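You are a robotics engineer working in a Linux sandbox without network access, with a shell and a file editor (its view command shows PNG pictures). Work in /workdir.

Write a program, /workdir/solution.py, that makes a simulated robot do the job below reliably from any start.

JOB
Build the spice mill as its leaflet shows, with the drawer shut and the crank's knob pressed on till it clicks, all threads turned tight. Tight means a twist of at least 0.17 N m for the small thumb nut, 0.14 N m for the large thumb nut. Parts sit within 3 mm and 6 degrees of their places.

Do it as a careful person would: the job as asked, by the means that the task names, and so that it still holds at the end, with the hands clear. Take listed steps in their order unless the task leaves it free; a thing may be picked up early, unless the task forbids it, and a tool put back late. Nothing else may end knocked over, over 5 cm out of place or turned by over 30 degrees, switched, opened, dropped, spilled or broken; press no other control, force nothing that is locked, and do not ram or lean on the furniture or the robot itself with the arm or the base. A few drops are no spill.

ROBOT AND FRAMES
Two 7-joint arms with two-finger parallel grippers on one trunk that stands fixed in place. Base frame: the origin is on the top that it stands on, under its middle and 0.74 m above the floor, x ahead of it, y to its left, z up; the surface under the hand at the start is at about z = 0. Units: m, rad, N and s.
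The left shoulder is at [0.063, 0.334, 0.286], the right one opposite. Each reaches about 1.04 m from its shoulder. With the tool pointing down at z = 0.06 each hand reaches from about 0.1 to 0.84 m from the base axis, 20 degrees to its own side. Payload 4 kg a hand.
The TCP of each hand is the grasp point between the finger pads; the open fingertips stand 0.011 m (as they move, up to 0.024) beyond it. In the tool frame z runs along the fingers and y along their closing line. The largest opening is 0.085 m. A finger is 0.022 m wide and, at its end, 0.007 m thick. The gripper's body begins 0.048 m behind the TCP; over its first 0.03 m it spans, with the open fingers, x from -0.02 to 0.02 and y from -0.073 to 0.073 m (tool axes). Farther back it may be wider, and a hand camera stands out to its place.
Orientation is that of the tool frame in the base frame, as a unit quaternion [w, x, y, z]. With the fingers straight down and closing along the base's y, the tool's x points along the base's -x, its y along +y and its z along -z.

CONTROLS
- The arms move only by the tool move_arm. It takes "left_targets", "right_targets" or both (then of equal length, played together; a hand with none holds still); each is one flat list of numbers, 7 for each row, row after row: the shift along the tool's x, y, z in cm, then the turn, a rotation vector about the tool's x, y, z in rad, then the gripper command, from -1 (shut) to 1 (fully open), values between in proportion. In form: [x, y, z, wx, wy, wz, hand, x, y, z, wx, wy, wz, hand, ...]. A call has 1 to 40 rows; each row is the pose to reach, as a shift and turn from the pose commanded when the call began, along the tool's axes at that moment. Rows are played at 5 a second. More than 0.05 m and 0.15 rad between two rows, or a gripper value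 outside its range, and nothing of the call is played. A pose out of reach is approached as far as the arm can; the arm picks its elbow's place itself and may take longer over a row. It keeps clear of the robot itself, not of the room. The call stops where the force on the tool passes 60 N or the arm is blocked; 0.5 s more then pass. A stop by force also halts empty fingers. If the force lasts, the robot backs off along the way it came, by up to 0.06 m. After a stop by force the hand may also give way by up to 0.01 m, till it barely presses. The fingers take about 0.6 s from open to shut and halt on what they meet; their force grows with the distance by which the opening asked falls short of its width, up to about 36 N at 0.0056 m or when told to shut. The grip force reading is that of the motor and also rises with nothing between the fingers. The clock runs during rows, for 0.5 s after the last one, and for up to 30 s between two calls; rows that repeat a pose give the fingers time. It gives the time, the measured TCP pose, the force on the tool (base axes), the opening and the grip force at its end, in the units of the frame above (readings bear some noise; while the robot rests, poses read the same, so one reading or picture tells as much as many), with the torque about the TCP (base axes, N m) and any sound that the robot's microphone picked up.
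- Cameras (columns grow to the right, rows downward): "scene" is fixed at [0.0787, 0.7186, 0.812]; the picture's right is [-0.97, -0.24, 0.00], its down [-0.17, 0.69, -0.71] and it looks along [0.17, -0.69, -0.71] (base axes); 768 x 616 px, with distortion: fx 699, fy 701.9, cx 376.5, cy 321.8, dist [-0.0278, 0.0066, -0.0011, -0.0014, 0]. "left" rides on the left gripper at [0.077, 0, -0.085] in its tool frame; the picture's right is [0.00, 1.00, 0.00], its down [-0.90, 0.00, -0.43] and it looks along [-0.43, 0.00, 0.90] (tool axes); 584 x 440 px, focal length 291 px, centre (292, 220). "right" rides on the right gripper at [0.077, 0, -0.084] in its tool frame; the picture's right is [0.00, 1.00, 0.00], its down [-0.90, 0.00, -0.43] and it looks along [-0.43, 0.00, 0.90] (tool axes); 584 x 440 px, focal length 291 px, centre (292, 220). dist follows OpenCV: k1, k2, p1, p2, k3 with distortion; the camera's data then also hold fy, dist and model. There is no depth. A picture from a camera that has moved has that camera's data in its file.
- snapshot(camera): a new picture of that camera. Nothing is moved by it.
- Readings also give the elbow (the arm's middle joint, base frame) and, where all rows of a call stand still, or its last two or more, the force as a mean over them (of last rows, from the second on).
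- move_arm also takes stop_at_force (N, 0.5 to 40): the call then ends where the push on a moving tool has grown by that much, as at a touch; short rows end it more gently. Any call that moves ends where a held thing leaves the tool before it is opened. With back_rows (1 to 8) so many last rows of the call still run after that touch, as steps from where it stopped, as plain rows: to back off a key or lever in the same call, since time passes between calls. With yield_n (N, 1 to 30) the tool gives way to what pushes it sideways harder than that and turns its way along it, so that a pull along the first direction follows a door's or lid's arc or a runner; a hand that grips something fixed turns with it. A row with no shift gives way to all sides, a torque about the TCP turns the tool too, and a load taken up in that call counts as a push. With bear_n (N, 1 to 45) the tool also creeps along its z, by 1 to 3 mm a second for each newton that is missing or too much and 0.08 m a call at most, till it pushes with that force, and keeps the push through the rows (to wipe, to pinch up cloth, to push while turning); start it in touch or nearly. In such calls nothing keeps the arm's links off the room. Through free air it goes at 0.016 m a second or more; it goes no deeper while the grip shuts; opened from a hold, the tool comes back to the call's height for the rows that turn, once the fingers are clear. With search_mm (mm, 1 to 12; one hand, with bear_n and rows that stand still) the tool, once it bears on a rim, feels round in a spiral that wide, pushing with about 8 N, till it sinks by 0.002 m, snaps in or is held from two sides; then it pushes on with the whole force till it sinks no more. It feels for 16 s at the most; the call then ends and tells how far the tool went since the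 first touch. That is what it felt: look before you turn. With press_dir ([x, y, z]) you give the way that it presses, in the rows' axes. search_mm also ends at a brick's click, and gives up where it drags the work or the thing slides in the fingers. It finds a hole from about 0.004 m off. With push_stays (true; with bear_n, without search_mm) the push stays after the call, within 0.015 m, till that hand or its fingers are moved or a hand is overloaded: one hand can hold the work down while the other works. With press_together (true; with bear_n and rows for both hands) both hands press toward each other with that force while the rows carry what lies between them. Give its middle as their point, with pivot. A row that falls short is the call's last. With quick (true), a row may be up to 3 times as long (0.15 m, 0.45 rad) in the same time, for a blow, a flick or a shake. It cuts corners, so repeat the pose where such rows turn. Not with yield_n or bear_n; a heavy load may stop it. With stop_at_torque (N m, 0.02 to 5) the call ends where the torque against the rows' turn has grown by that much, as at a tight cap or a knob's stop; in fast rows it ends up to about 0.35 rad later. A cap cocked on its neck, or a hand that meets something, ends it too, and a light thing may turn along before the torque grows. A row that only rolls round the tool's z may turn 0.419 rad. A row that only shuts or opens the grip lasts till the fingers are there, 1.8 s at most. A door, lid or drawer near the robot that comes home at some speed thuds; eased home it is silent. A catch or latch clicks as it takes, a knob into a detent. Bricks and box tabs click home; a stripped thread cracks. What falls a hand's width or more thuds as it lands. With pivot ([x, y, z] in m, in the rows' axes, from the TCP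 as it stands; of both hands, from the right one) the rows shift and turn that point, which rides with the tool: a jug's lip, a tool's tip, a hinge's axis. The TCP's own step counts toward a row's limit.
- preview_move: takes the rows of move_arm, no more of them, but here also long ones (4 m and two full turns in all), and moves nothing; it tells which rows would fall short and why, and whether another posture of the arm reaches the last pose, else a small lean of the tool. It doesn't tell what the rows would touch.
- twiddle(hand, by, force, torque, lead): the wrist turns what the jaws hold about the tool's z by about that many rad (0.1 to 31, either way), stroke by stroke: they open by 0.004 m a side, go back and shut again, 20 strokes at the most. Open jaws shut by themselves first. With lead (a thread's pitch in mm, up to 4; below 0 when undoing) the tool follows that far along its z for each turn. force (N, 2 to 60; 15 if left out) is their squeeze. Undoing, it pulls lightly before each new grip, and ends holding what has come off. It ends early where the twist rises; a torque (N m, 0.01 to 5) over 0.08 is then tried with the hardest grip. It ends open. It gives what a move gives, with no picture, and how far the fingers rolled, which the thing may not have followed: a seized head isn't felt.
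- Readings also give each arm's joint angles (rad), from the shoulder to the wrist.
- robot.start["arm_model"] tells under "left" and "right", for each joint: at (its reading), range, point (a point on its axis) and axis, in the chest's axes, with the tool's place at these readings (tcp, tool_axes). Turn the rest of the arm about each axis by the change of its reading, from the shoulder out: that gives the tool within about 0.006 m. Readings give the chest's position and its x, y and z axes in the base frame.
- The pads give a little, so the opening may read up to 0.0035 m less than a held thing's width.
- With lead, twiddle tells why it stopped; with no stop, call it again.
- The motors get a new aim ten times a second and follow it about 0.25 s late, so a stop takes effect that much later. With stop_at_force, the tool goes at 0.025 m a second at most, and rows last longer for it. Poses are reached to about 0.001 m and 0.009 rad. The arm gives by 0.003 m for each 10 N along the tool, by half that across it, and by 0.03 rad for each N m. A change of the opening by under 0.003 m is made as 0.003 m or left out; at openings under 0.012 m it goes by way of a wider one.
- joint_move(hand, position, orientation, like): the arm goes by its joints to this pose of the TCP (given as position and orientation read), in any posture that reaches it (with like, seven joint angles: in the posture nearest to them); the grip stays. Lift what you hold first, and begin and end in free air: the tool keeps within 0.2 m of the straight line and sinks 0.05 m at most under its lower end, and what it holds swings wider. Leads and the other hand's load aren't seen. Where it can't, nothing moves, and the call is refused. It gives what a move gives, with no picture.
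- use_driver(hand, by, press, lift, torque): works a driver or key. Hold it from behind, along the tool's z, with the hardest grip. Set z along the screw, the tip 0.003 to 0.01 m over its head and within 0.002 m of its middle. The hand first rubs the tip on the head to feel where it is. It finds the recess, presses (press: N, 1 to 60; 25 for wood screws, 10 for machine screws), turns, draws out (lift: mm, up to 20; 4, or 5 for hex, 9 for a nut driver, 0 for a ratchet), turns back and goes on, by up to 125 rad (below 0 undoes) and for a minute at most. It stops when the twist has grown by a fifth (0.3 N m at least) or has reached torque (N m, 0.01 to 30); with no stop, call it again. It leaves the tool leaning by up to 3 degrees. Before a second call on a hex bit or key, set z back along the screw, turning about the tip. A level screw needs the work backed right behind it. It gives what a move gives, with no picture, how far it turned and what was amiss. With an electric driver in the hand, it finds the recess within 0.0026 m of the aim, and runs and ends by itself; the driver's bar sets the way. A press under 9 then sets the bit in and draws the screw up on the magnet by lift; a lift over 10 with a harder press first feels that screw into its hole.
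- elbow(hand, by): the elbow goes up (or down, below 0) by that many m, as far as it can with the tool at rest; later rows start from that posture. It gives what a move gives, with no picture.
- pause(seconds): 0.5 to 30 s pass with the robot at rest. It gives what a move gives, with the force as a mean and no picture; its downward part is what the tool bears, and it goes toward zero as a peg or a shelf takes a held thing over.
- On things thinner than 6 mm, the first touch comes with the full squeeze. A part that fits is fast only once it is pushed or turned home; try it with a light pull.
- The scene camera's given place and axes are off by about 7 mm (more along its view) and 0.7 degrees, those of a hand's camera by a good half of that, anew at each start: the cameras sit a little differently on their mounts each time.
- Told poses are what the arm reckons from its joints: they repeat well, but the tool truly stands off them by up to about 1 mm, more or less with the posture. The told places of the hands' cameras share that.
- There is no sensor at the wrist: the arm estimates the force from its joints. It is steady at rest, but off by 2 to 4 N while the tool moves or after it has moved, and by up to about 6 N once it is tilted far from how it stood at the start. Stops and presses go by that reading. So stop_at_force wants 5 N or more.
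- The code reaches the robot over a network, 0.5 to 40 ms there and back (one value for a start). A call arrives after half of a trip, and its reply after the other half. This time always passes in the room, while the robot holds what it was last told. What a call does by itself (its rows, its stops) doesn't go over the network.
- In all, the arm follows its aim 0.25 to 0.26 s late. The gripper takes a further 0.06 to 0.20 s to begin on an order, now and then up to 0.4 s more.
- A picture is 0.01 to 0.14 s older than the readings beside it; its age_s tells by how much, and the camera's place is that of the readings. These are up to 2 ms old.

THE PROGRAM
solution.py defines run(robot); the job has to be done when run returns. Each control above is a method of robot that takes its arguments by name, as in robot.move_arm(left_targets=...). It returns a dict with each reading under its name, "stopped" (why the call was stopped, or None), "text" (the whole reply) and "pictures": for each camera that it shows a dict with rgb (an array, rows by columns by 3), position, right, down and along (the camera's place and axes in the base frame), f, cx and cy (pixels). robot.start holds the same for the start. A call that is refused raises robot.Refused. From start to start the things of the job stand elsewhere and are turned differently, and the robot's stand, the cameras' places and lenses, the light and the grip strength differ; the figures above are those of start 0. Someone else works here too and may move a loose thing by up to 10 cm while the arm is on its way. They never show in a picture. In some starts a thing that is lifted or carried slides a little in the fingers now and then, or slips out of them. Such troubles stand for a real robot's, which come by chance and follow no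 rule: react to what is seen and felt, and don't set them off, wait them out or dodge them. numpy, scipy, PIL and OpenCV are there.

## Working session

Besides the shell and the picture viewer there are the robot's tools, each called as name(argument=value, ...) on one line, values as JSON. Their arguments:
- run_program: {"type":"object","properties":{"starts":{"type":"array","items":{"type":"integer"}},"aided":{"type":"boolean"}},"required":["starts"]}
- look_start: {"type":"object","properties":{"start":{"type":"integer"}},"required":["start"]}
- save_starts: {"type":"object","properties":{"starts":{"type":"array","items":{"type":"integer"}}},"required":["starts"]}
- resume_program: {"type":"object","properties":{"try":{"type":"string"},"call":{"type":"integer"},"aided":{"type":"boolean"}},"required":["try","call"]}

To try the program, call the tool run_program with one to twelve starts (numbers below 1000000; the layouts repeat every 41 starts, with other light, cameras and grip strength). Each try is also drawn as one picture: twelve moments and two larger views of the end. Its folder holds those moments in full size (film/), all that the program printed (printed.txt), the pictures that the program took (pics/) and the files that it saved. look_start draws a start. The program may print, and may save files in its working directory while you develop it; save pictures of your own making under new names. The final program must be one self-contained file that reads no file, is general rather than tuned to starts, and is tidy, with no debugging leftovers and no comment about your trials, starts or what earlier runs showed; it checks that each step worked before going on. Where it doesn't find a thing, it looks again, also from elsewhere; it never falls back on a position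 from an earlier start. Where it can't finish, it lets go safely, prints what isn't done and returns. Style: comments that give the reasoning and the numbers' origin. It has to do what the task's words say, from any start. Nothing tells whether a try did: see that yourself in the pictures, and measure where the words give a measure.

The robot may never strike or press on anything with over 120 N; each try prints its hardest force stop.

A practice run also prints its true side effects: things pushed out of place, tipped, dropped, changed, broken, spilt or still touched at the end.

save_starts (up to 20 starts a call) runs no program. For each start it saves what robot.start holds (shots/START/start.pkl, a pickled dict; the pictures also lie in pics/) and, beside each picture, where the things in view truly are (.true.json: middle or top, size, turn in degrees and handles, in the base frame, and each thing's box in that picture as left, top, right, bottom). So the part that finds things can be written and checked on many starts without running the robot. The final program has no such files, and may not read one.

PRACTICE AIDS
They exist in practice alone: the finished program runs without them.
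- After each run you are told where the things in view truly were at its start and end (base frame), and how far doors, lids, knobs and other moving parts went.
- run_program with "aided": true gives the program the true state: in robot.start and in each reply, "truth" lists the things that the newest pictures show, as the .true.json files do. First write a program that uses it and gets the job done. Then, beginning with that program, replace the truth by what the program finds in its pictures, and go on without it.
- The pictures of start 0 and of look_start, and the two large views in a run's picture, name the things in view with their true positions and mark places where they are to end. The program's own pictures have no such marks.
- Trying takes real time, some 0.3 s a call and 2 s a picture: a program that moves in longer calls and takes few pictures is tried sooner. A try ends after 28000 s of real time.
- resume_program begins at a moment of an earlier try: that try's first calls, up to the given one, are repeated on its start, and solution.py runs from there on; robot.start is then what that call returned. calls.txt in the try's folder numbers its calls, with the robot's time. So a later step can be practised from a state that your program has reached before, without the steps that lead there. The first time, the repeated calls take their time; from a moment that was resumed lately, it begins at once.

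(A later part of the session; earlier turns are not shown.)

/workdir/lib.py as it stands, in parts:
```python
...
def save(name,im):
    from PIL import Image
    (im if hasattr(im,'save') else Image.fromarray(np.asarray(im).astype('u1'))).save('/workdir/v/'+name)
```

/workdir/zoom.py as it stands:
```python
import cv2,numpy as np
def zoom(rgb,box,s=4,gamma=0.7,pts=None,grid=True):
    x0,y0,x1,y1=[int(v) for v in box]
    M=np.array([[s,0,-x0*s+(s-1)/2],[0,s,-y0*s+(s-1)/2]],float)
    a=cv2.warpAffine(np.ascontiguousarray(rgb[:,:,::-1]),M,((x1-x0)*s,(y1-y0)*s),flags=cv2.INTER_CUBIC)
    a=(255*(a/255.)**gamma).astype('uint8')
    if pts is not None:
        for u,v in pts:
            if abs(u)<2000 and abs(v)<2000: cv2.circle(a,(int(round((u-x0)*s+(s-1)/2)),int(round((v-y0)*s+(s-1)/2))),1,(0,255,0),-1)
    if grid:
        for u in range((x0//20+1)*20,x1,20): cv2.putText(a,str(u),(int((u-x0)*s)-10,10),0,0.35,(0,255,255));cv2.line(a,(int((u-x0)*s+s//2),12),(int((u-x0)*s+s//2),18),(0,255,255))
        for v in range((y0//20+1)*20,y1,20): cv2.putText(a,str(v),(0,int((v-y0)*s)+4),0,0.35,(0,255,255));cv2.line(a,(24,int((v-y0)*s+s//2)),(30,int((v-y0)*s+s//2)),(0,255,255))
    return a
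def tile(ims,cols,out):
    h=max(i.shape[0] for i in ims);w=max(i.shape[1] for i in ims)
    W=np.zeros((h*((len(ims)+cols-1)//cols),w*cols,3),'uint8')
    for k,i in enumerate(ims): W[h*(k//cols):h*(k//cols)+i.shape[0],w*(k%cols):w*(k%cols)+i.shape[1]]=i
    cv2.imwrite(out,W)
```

View /workdir/runs/039_start98/film.png

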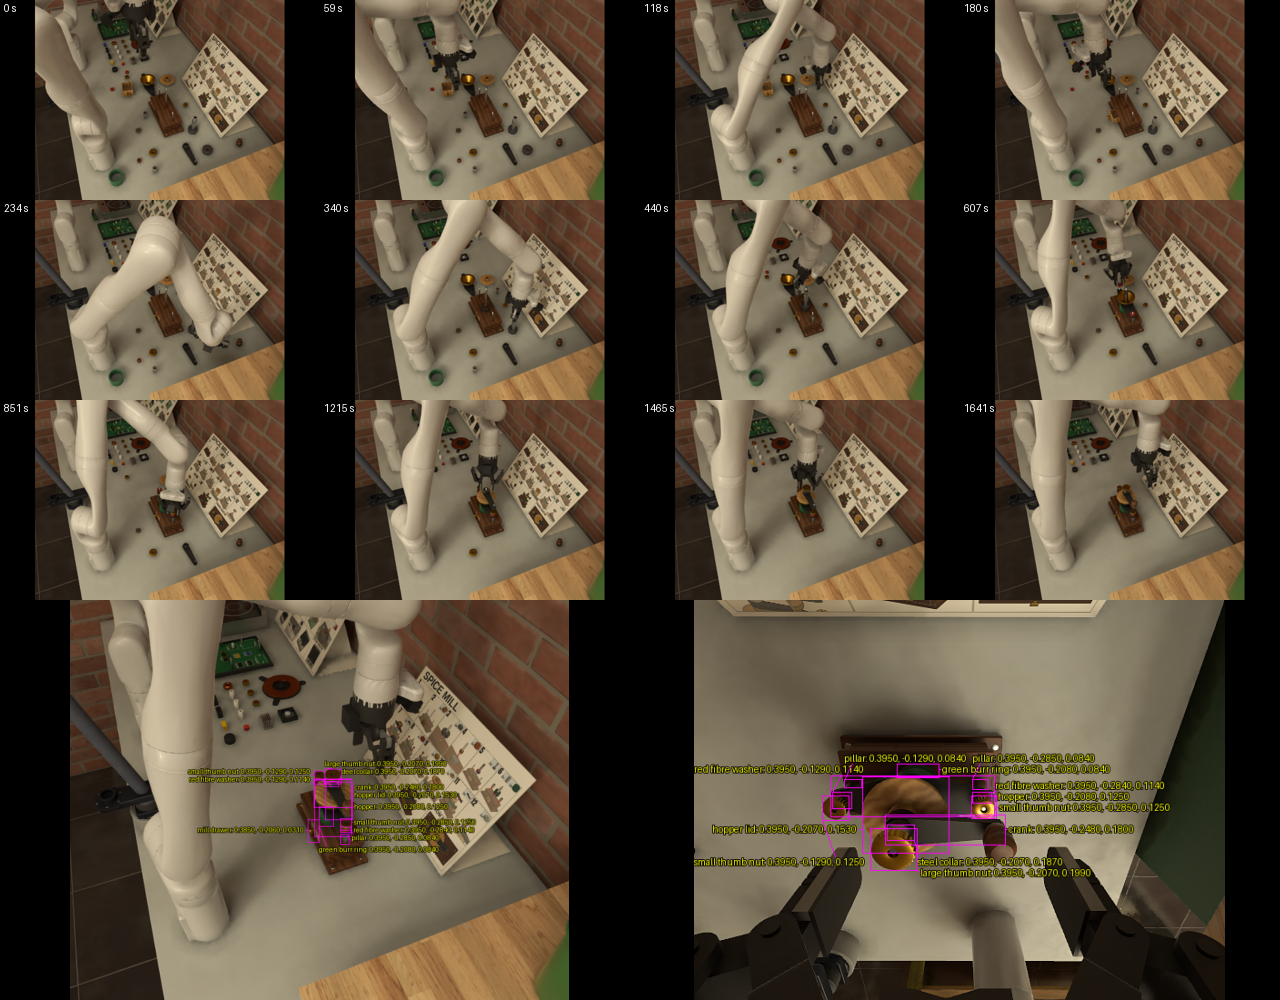

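```bash
cd /workdir; for d in runs/039_*; do cmp $d/solution.py solution.py && echo same $d; done; ls runs/039_start98/pics | tail -12; cat lib.py
```

```text
same runs/039_start100
same runs/039_start101
same runs/039_start102
same runs/039_start103
same runs/039_start104
same runs/039_start105
same runs/039_start106
same runs/039_start107
same runs/039_start40
same runs/039_start97
same runs/039_start98
same runs/039_start99
503_right.json
503_right.png
508_right.json
508_right.png
516_right.json
516_right.png
521_right.json
521_right.png
541_right.json
541_right.png
544_right.json
544_right.png
import glob,pickle,json,time,sys
for f in sorted(glob.glob('/workdir/src/*.py')): exec(compile(open(f).read(),f,'exec'))
from zoom import zoom,tile
np.set_printoptions(suppress=True,linewidth=220,precision=3)
def pics(d,pat='[sm][0-9]'): return {f.split('/')[-1][:-4]:pickle.load(open(f,'rb')) for f in sorted(glob.glob(f'{d}/{pat}.pkl'))}
TN={'mill drawer':DRAWER,'lower burr':LOWER_BURR,'copper bush':BUSH,'upper burr':UPPER_BURR,'green burr ring':RING,'hopper':HOPPER,'pillar':PILLAR,'red fibre washer':WASHER,'hopper lid':LID,'crank':CRANK,'steel collar':COLLAR,'small thumb nut':SMALL_NUT,'large thumb nut':LARGE_NUT,'crank knob':KNOB}
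def truth(start):
    out=[]
    for f in glob.glob(f'/workdir/shots/{start%41}/pics/*.true.json'):
        for t in json.load(open(f))['things']:
            if t['name'] in TN and not any(u['name']==t['name'] and u['centre']==t['centre'] for u in out): out.append(t)
    res=[]
    for t in out:
        k=TN[t['name']];yaw=np.radians(t['yaw'])+(PI/2 if k is DRAWER else 0)
        R=rot_z(yaw)
        if k is KNOB: R=R@rot_y(PI/2)
        p=vec(*t['centre'])-R@k.middle
        if k is not KNOB: p[2]=0
        res.append(Thing(k,Pose(p,R)))
    return res
def draw(view,things,screens=(),s=2,box=None,gamma=.7):
    pts=[view.outline(t.shape,t.pose,[u for u in screens if u is not t]).pixels for t in things]
    pts=np.vstack(pts)
    if box is None: box=(0,0,584,440)
    if box=='auto': box=(*(pts.min(0)-12),*(pts.max(0)+12))
    if s is None: s=max(1,int(420/max(box[2]-box[0],box[3]-box[1])))
    rgb=view.rgb.copy();rgb[view.open==0]=rgb[view.open==0]*0.7+(0,0,40)
    return zoom(rgb,box,s,gamma,pts,grid=False)
def mkview(p,cam,gap=None):
    V=View(p,cam,p.get('gap',0.085) if gap is None else gap);V.rgb=p['rgb'];return V
CAL=pickle.load(open('/workdir/cal.pkl','rb'))
def tabletint(V):
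    G=level_shifts(.2,.01)*(1,1.5,0)+(.3,-.1,0);px=V.project(G);px=px[look_up(V.open,px)>0]
    return np.median(look_up(tint(V.smooth),px),0)
def setup(s,pat='s[0-9]'):
    c=CAL[s];cam=Camera();cam.fix=c[:6];cam.slack=2
    Vs=[mkview(p,cam,0.085) for p in pics(f'/workdir/runs/005_start{s}',pat).values()];cam.table=tabletint(Vs[0])
    return cam,Vs,Thing(MILL,Pose((c[6],c[7],0),rot_z(c[8])))
def compare(S,s):
    T=truth(s);out=[]
    for p in S.parts:
        c=[t for t in T if t.shape is p.kind]
        if p.pose is None: out.append(f'{p.kind.name} MISSING q={getattr(p,"quality",0):.2f}');continue
        if not c: out.append(f'{p.kind.name}:{getattr(p,"quality",0):.2f} ?');continue
        t=min(c,key=lambda t:norm(t.middle-p.middle));e=norm((t.middle-p.middle)[:2])*1e3
        tu=p.kind.turns or (1 if p.kind is KNOB else 0);ye=np.degrees(wrap(t.pose.yaw-p.pose.yaw,2*PI/tu)) if tu else 0
        out.append(f'{p.kind.name[:9]}:{getattr(p,"quality",0):.2f}'+(f' **{e:.1f}mm {ye:.0f}deg' if e>1.6 or abs(ye)>3 else ''))
    return ' | '.join(out)
def load(s,pat='s[0-6]'):
    S=Scene();c,m,l,S.counter=pickle.load(open(f'/workdir/v/room{s}.pkl','rb'));S.camera.__dict__.update(c)
    S.mill=Thing(MILL,Pose(m['p'],m['R']));S.leaflet=Thing(LEAFLET,Pose(l['p'],l['R']))
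    return S,[mkview(p,S.camera,0.085) for p in pics(f'/workdir/runs/005_start{s}',pat).values()]
def _un(d): return None if d is None else Pose(d[0],np.array(d[1]))
def scene_from(d):
    S=Scene();S.camera.__dict__.update({k:np.array(v) if isinstance(v,list) else v for k,v in d['camera'].items()})
    S.mill=d['mill'] and Thing(MILL,_un(d['mill']));S.leaflet=d['leaflet'] and Thing(LEAFLET,_un(d['leaflet']));S.counter=d['counter']
    for p,e in zip(S.parts,d['parts']): p.pose,p.state,p.fell=_un(e['pose']),e['state'],e['fell']
    S.strays=[np.array(s) for s in d['strays']];S.d=d;return S
def shot(run,n,S=None):
    """(scene, view) of picture n in a run folder"""
    d=pickle.load(open(f'/workdir/runs/{run}/p{n:03d}.pkl','rb'));p=dict(d['pic']);p['rgb']=cv2.imdecode(np.frombuffer(p['rgb'],'u1'),1)
    S=S or scene_from(d['state']);V=mkview(p,S.camera,d['gap']);V.truth=d['truth'];V.held=_un(d['state']['held']);return S,V
def part_of(S,name,i=0): return [p for p in S.parts if p.kind.name.startswith(name)][i]
def save(name,im):
    from PIL import Image
    (im if hasattr(im,'save') else Image.fromarray(np.asarray(im).astype('u1'))).save('/workdir/v/'+name)
```

```bash
cd /workdir
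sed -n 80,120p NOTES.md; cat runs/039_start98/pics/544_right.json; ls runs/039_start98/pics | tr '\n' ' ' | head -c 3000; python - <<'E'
from PIL import Image
import glob
for f in ['/workdir/runs/039_start98/film/11_1641s.png','/workdir/runs/039_start98/film.png']:
    print(Image.open(f).size)
E
```

```text
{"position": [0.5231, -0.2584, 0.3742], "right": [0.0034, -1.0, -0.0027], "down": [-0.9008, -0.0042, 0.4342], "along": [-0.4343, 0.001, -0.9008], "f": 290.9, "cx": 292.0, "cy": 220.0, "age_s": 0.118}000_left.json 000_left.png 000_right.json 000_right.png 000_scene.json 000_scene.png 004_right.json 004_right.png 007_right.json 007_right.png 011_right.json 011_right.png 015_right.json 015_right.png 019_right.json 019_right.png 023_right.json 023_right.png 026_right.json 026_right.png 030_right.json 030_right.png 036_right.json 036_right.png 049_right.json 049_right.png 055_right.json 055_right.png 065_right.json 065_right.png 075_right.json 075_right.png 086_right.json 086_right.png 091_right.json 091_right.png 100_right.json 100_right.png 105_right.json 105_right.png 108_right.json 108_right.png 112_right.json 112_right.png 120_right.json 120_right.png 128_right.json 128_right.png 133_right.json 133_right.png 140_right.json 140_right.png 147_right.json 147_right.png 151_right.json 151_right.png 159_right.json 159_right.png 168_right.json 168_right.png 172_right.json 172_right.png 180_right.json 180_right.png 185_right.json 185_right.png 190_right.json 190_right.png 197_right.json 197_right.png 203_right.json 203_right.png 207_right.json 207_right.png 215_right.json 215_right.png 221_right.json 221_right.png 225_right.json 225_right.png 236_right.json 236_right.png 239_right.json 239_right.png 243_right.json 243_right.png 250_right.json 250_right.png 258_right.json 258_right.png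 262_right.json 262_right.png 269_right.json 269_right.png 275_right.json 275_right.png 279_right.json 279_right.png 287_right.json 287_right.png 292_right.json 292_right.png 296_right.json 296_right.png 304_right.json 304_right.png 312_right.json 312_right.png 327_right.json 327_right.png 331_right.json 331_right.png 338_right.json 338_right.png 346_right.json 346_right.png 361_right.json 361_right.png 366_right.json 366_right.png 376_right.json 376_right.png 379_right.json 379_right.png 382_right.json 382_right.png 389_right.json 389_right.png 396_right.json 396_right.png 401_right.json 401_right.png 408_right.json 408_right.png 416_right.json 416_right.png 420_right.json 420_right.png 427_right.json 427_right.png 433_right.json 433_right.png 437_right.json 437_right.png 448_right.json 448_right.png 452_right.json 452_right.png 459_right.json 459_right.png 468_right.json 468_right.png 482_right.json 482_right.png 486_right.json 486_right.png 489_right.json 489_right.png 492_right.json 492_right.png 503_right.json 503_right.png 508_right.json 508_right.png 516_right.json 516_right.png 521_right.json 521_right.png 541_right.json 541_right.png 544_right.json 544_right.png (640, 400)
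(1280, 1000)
```

```bash
cd /workdir; python - <<'E'
from PIL import Image,ImageDraw
import glob,numpy as np
starts=[40,97,98,99,100,101,102,103,104,105,106,107]
for k,name in ((-1,'endA'),(-2,'endB')):
    M=Image.new('RGB',(4*480,3*400))
    for i,s in enumerate(starts):
        f=sorted(glob.glob(f'runs/039_start{s}/pics/*_right.png'))[k]
        im=Image.open(f).convert('RGB')
        a=(np.asarray(im)/255.)**.7*255
        im=Image.fromarray(a.astype('u1')).crop((52,20,532,420))
        ImageDraw.Draw(im).text((4,4),f'{s} {f.split("/")[-1]}',fill=(255,255,0))
        M.paste(im,(i%4*480,i//4*400))
    M.save(f'v/{name}.png')
E
```

```text
(no output)
```

View /workdir/v/endA.png

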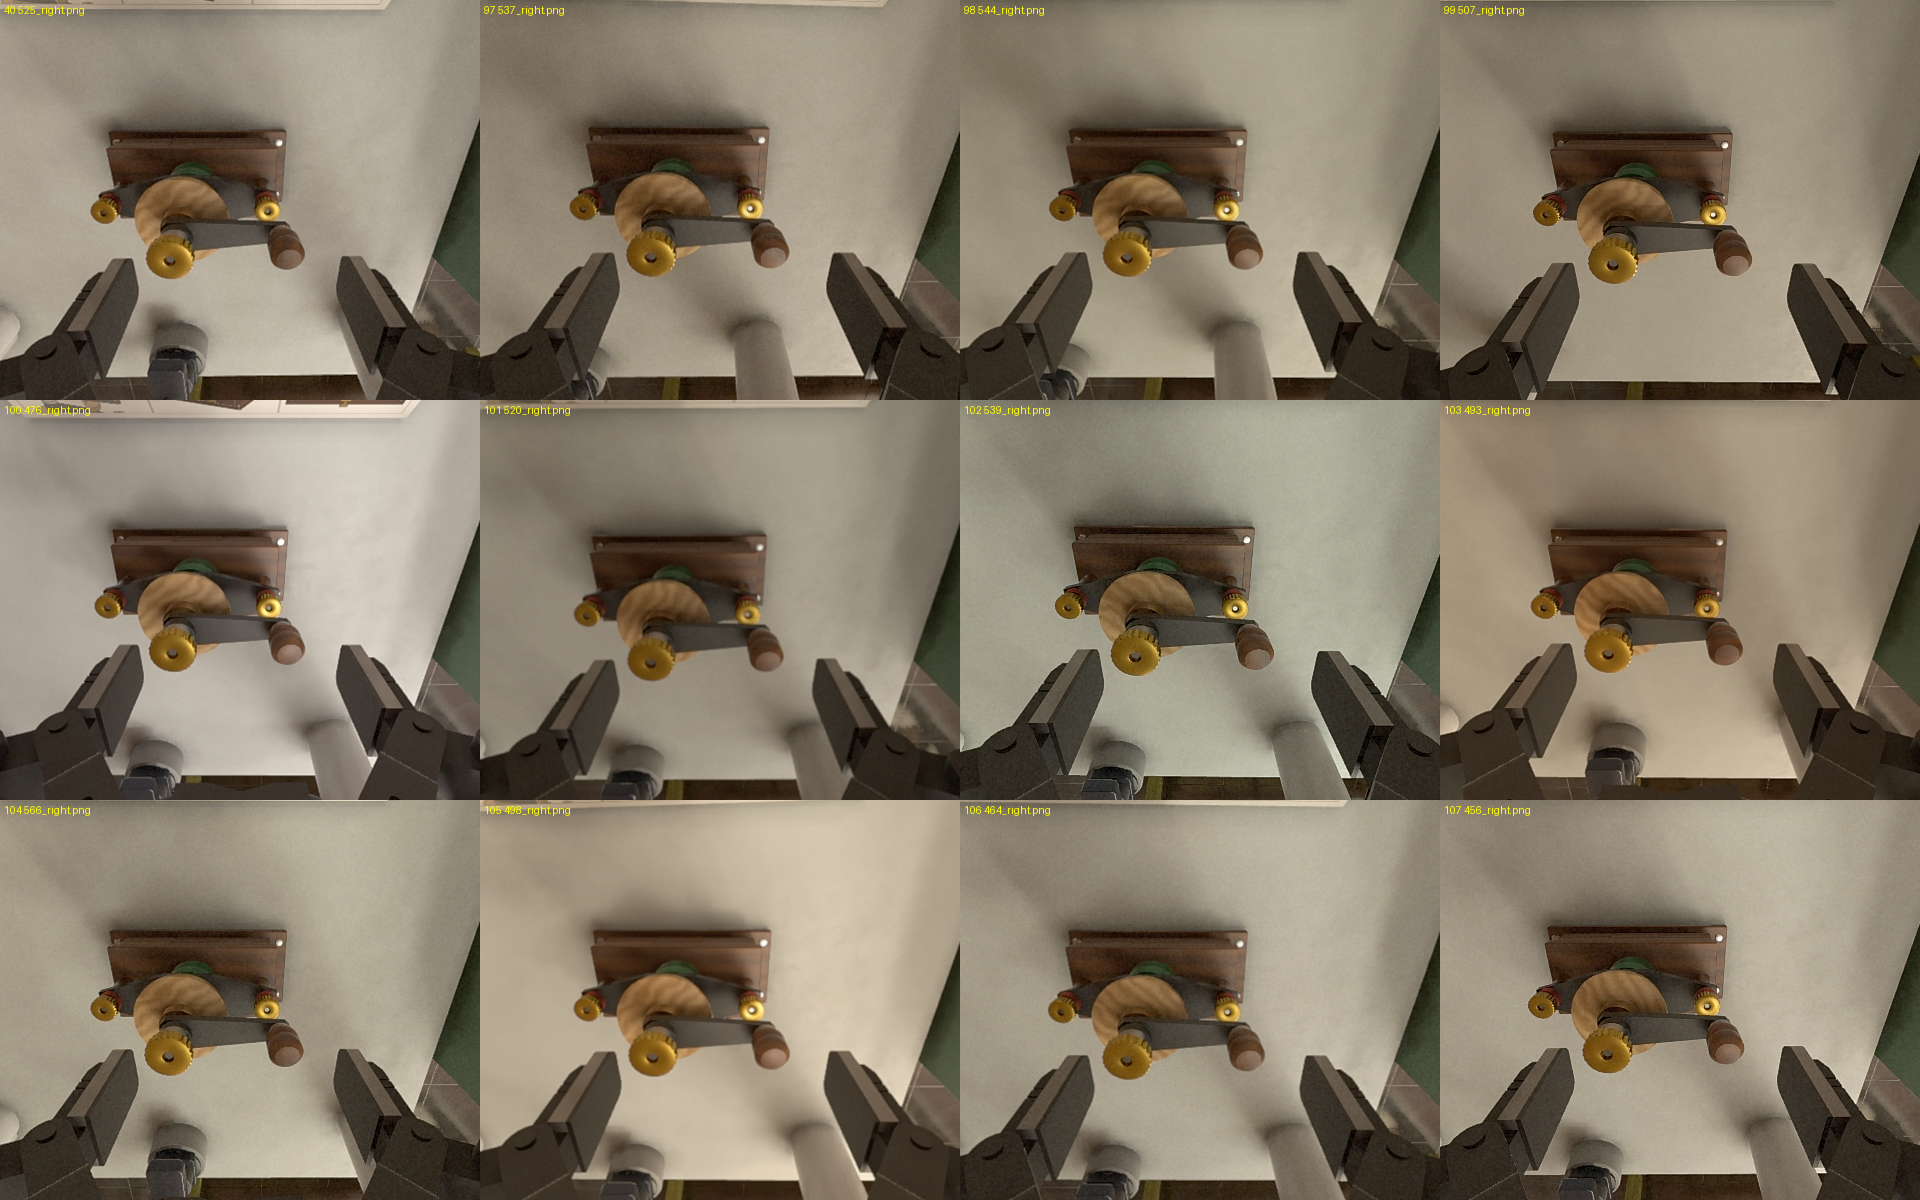

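View /workdir/v/endB.png

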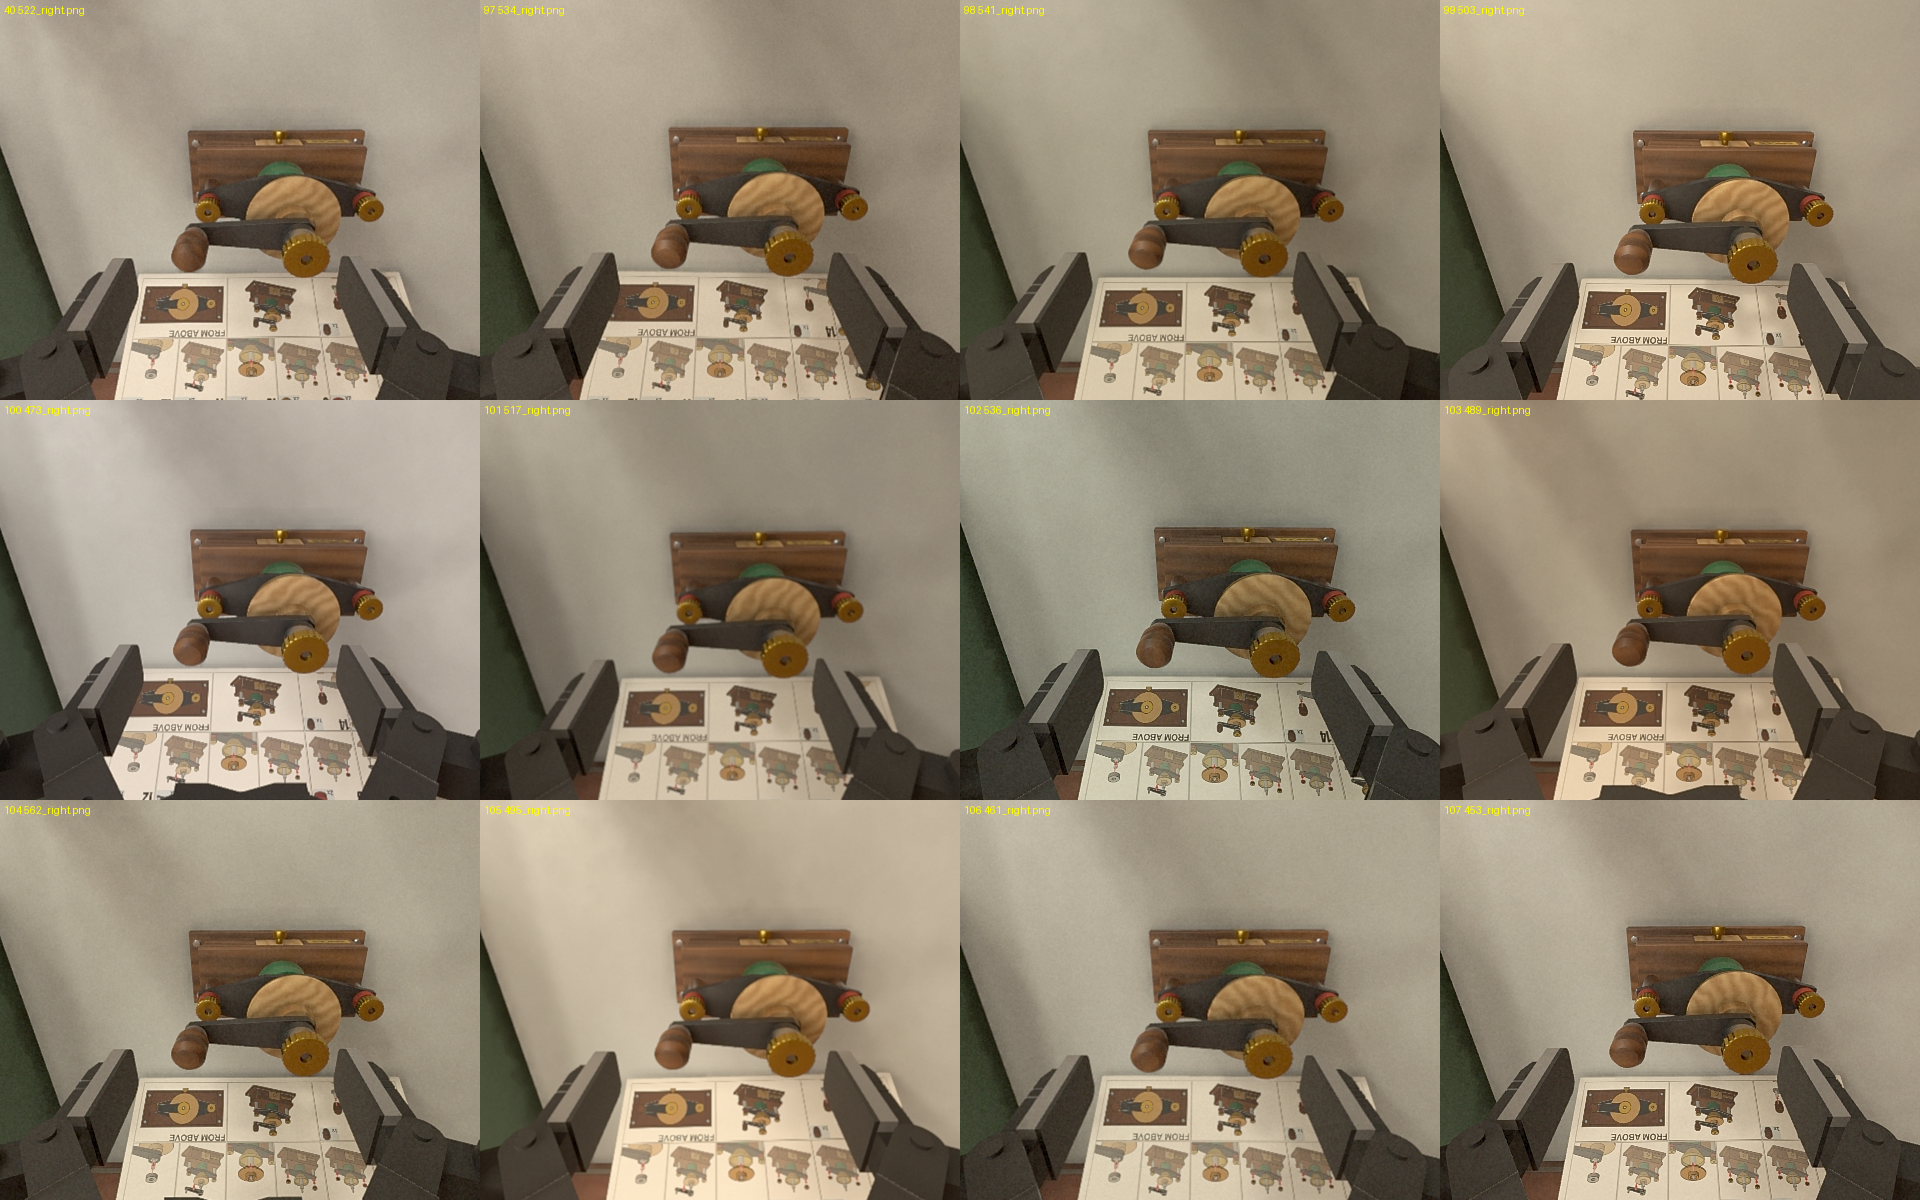

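```bash
cd /workdir; python - <<'E'
from PIL import Image,ImageDraw
import glob,numpy as np
starts=[40,97,98,99,100,101,102,103,104,105,106,107]
M=Image.new('RGB',(3*660,4*360))
for i,s in enumerate(starts):
    f=sorted(glob.glob(f'runs/039_start{s}/pics/*_right.png'))[-2]
    im=Image.open(f).convert('RGB')
    a=(np.asarray(im)/255.)**.6*255
    im=Image.fromarray(a.astype('u1')).crop((228,190,448,310)).resize((660,360),Image.LANCZOS)
    ImageDraw.Draw(im).text((4,4),f'{s}',fill=(255,255,0))
    M.paste(im,(i%3*660,i//3*360))
M.save('v/endC.png')
E
grep -n "^def \|^class \|    def " solution.py | sed -n 95,220p
```

```text
764:def worth(found):
768:def best_fits(shape, starts, shifts, views, masks, screens, most=5, reaches=(5, 3, 2, 1.5),
797:class Trouble(Exception):
801:class Part(Thing):
806:    def __init__(self, kind, pose, state=LOOSE):
816:    def propped(self):
822:    def doubt(self, pose):
825:    def sighted(self, quality, pose, least=SEEN):
832:class Scene:
835:    def __init__(self):
842:    def things(self, *but):
846:    def loose(self, *but):
849:    def masks(self, views, *but):
854:    def zone(self, left):
858:    def round(self, part, reach):
864:    def wall(self):
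869:    def crank_swing(self):
873:    def find_mill(self, view):
888:    def calibrate(self, views):
906:        def eye(view, x):
909:        def mill(x):
912:        def pad_sight(view):
916:        def mill_sight(view, k):    # with a small shift of its own, for the arm's reckoning
930:    def find_room(self, views):
945:    def search(self, part, views, zone, floor=0.0):
951:        def allowed(pose):      # a sliver of outline may be just the edge of what hides the rest
955:        def cuts_in(pose):      # then it must rather lie on that thing
982:    def could_be(self, part, pose):
991:    def refit(self, part, views):
999:    def along_seat(self, part, seat, views, shape=None):
1016:    def locate(self, part, views, zone):
1033:    def review(self, view, *but):
1042:    def follow_knocked(self, fallen, views):
1050:    def find_strays(self, views):
1063:def overlap(a, b, size):
1076:class Seat:
1089:    def __init__(self, kind, y, z, catches, x=0, yaw=0.0, decoy=0.0):
1093:    def pose(self, scene):
1096:    def way(self, scene):
1100:    def offsets(self, scene, pose):
1106:    def goals(self, scene):
1110:    def stages(self, goal):
1114:    def allows(self, grasp, tool):
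1117:    def hover(self):
1122:    def spiral(self, distance):
1127:class HopperSeat(Seat):
1135:    def spiral(self, distance):
1140:class CrankSeat(Seat):
1149:    def spiral(self, distance):
1153:class DrawerSeat(Seat):
1164:    def __init__(self):
1168:    def way(self, scene):
1171:    def goals(self, scene):
1174:    def stages(self, goal):
1177:    def entry(self):
1187:    def hover(self):
1190:    def spiral(self, distance):
1194:class NutSeat(Seat):
1200:    def __init__(self, kind, y, z, tip, rests_at, pitch, torque):
1204:    def allows(self, grasp, tool):
1211:class KnobSeat(Seat):
1217:    def __init__(self):
1220:    def pose(self, scene):
1223:    def hover(self):
1255:def posture(tool, shoulder=SHOULDER):
1277:def reachable(poses):
1283:def glide(a, b, step=0.04, long_way=False):
1292:def upright(tool):
1296:def hub(scene, tool, hang=0.0):
1311:def ways_up(scene, tool, hang=0.0):
1330:class Obstacle:
1333:    def __init__(self, points, owner=None):
1338:    def clearance(self, points):
1344:def furniture(scene):
1352:class Grasp:
1355:    def __init__(self, hold, at, floor, yaw, lean, aside, part_pose):
1369:def levelled(pose, about):
1375:def grasps(kind, pose):
1402:def tight_grasps(kind, pose, square_to):
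1433:class Move:
1436:    def __init__(self, part, grasp, goal, seat, cost, blockers):
1442:    def tool(self):
1446:    def hover(self):
1451:    def room(self):
1457:class Planner:
1462:    def __init__(self, scene, part=None):
1472:    def near(self, points):
1477:    def judge(self, spares):
1485:    def hand_cost(self, tool, gap):
1504:    def load_cost(self, pose):
1510:    def clear(self, path, points):
1516:    def way_up(self, tool, points, hang=0.0):
1521:    def way_in(self, tool, gap):
1527:    def route(self, move):
1546:    def moves(self, choice, goals, seat=None):
1578:    def best(self, pose, goals, seat=None):
1583:    def to_seat(self, seat, pose=None):
1587:    def free_places(self, shun):
1602:    def to_table(self, shun, seat=None, needed=()):
1622:    def weigh_ahead(self, moves, seat, goals):
1651:class Mishap(Exception):
1655:class Slip(Mishap):
1659:class Short(Mishap):
1663:def hand_pose(reply, hand):
1668:def joint_target(tool, joints):
1674:class Arm:
1677:    def __init__(self, robot):
1682:    def pose(self):
1686:    def gap(self):
1690:    def joints(self):
1694:    def wound_up(self):
1699:    def call(self, control, **arguments):
1712:    def picture(self):
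1715:    def follow(self, poses, **options):
1738:    def move(self, poses):
1750:    def is_at(self, tool):
1753:    def feel(self, goal, force):
1760:    def bear(self, force, poses=None, way=-UP, **options):
1766:    def stir(self):
1773:    def push_to(self, goal):
1778:    def screw(self, by, torque, pitch):
1783:    def jaws(self, opening):
1787:    def jump(self, tool):
1800:    def park_the_other(self):
1816:class Job:
1822:    def __init__(self, robot):
```

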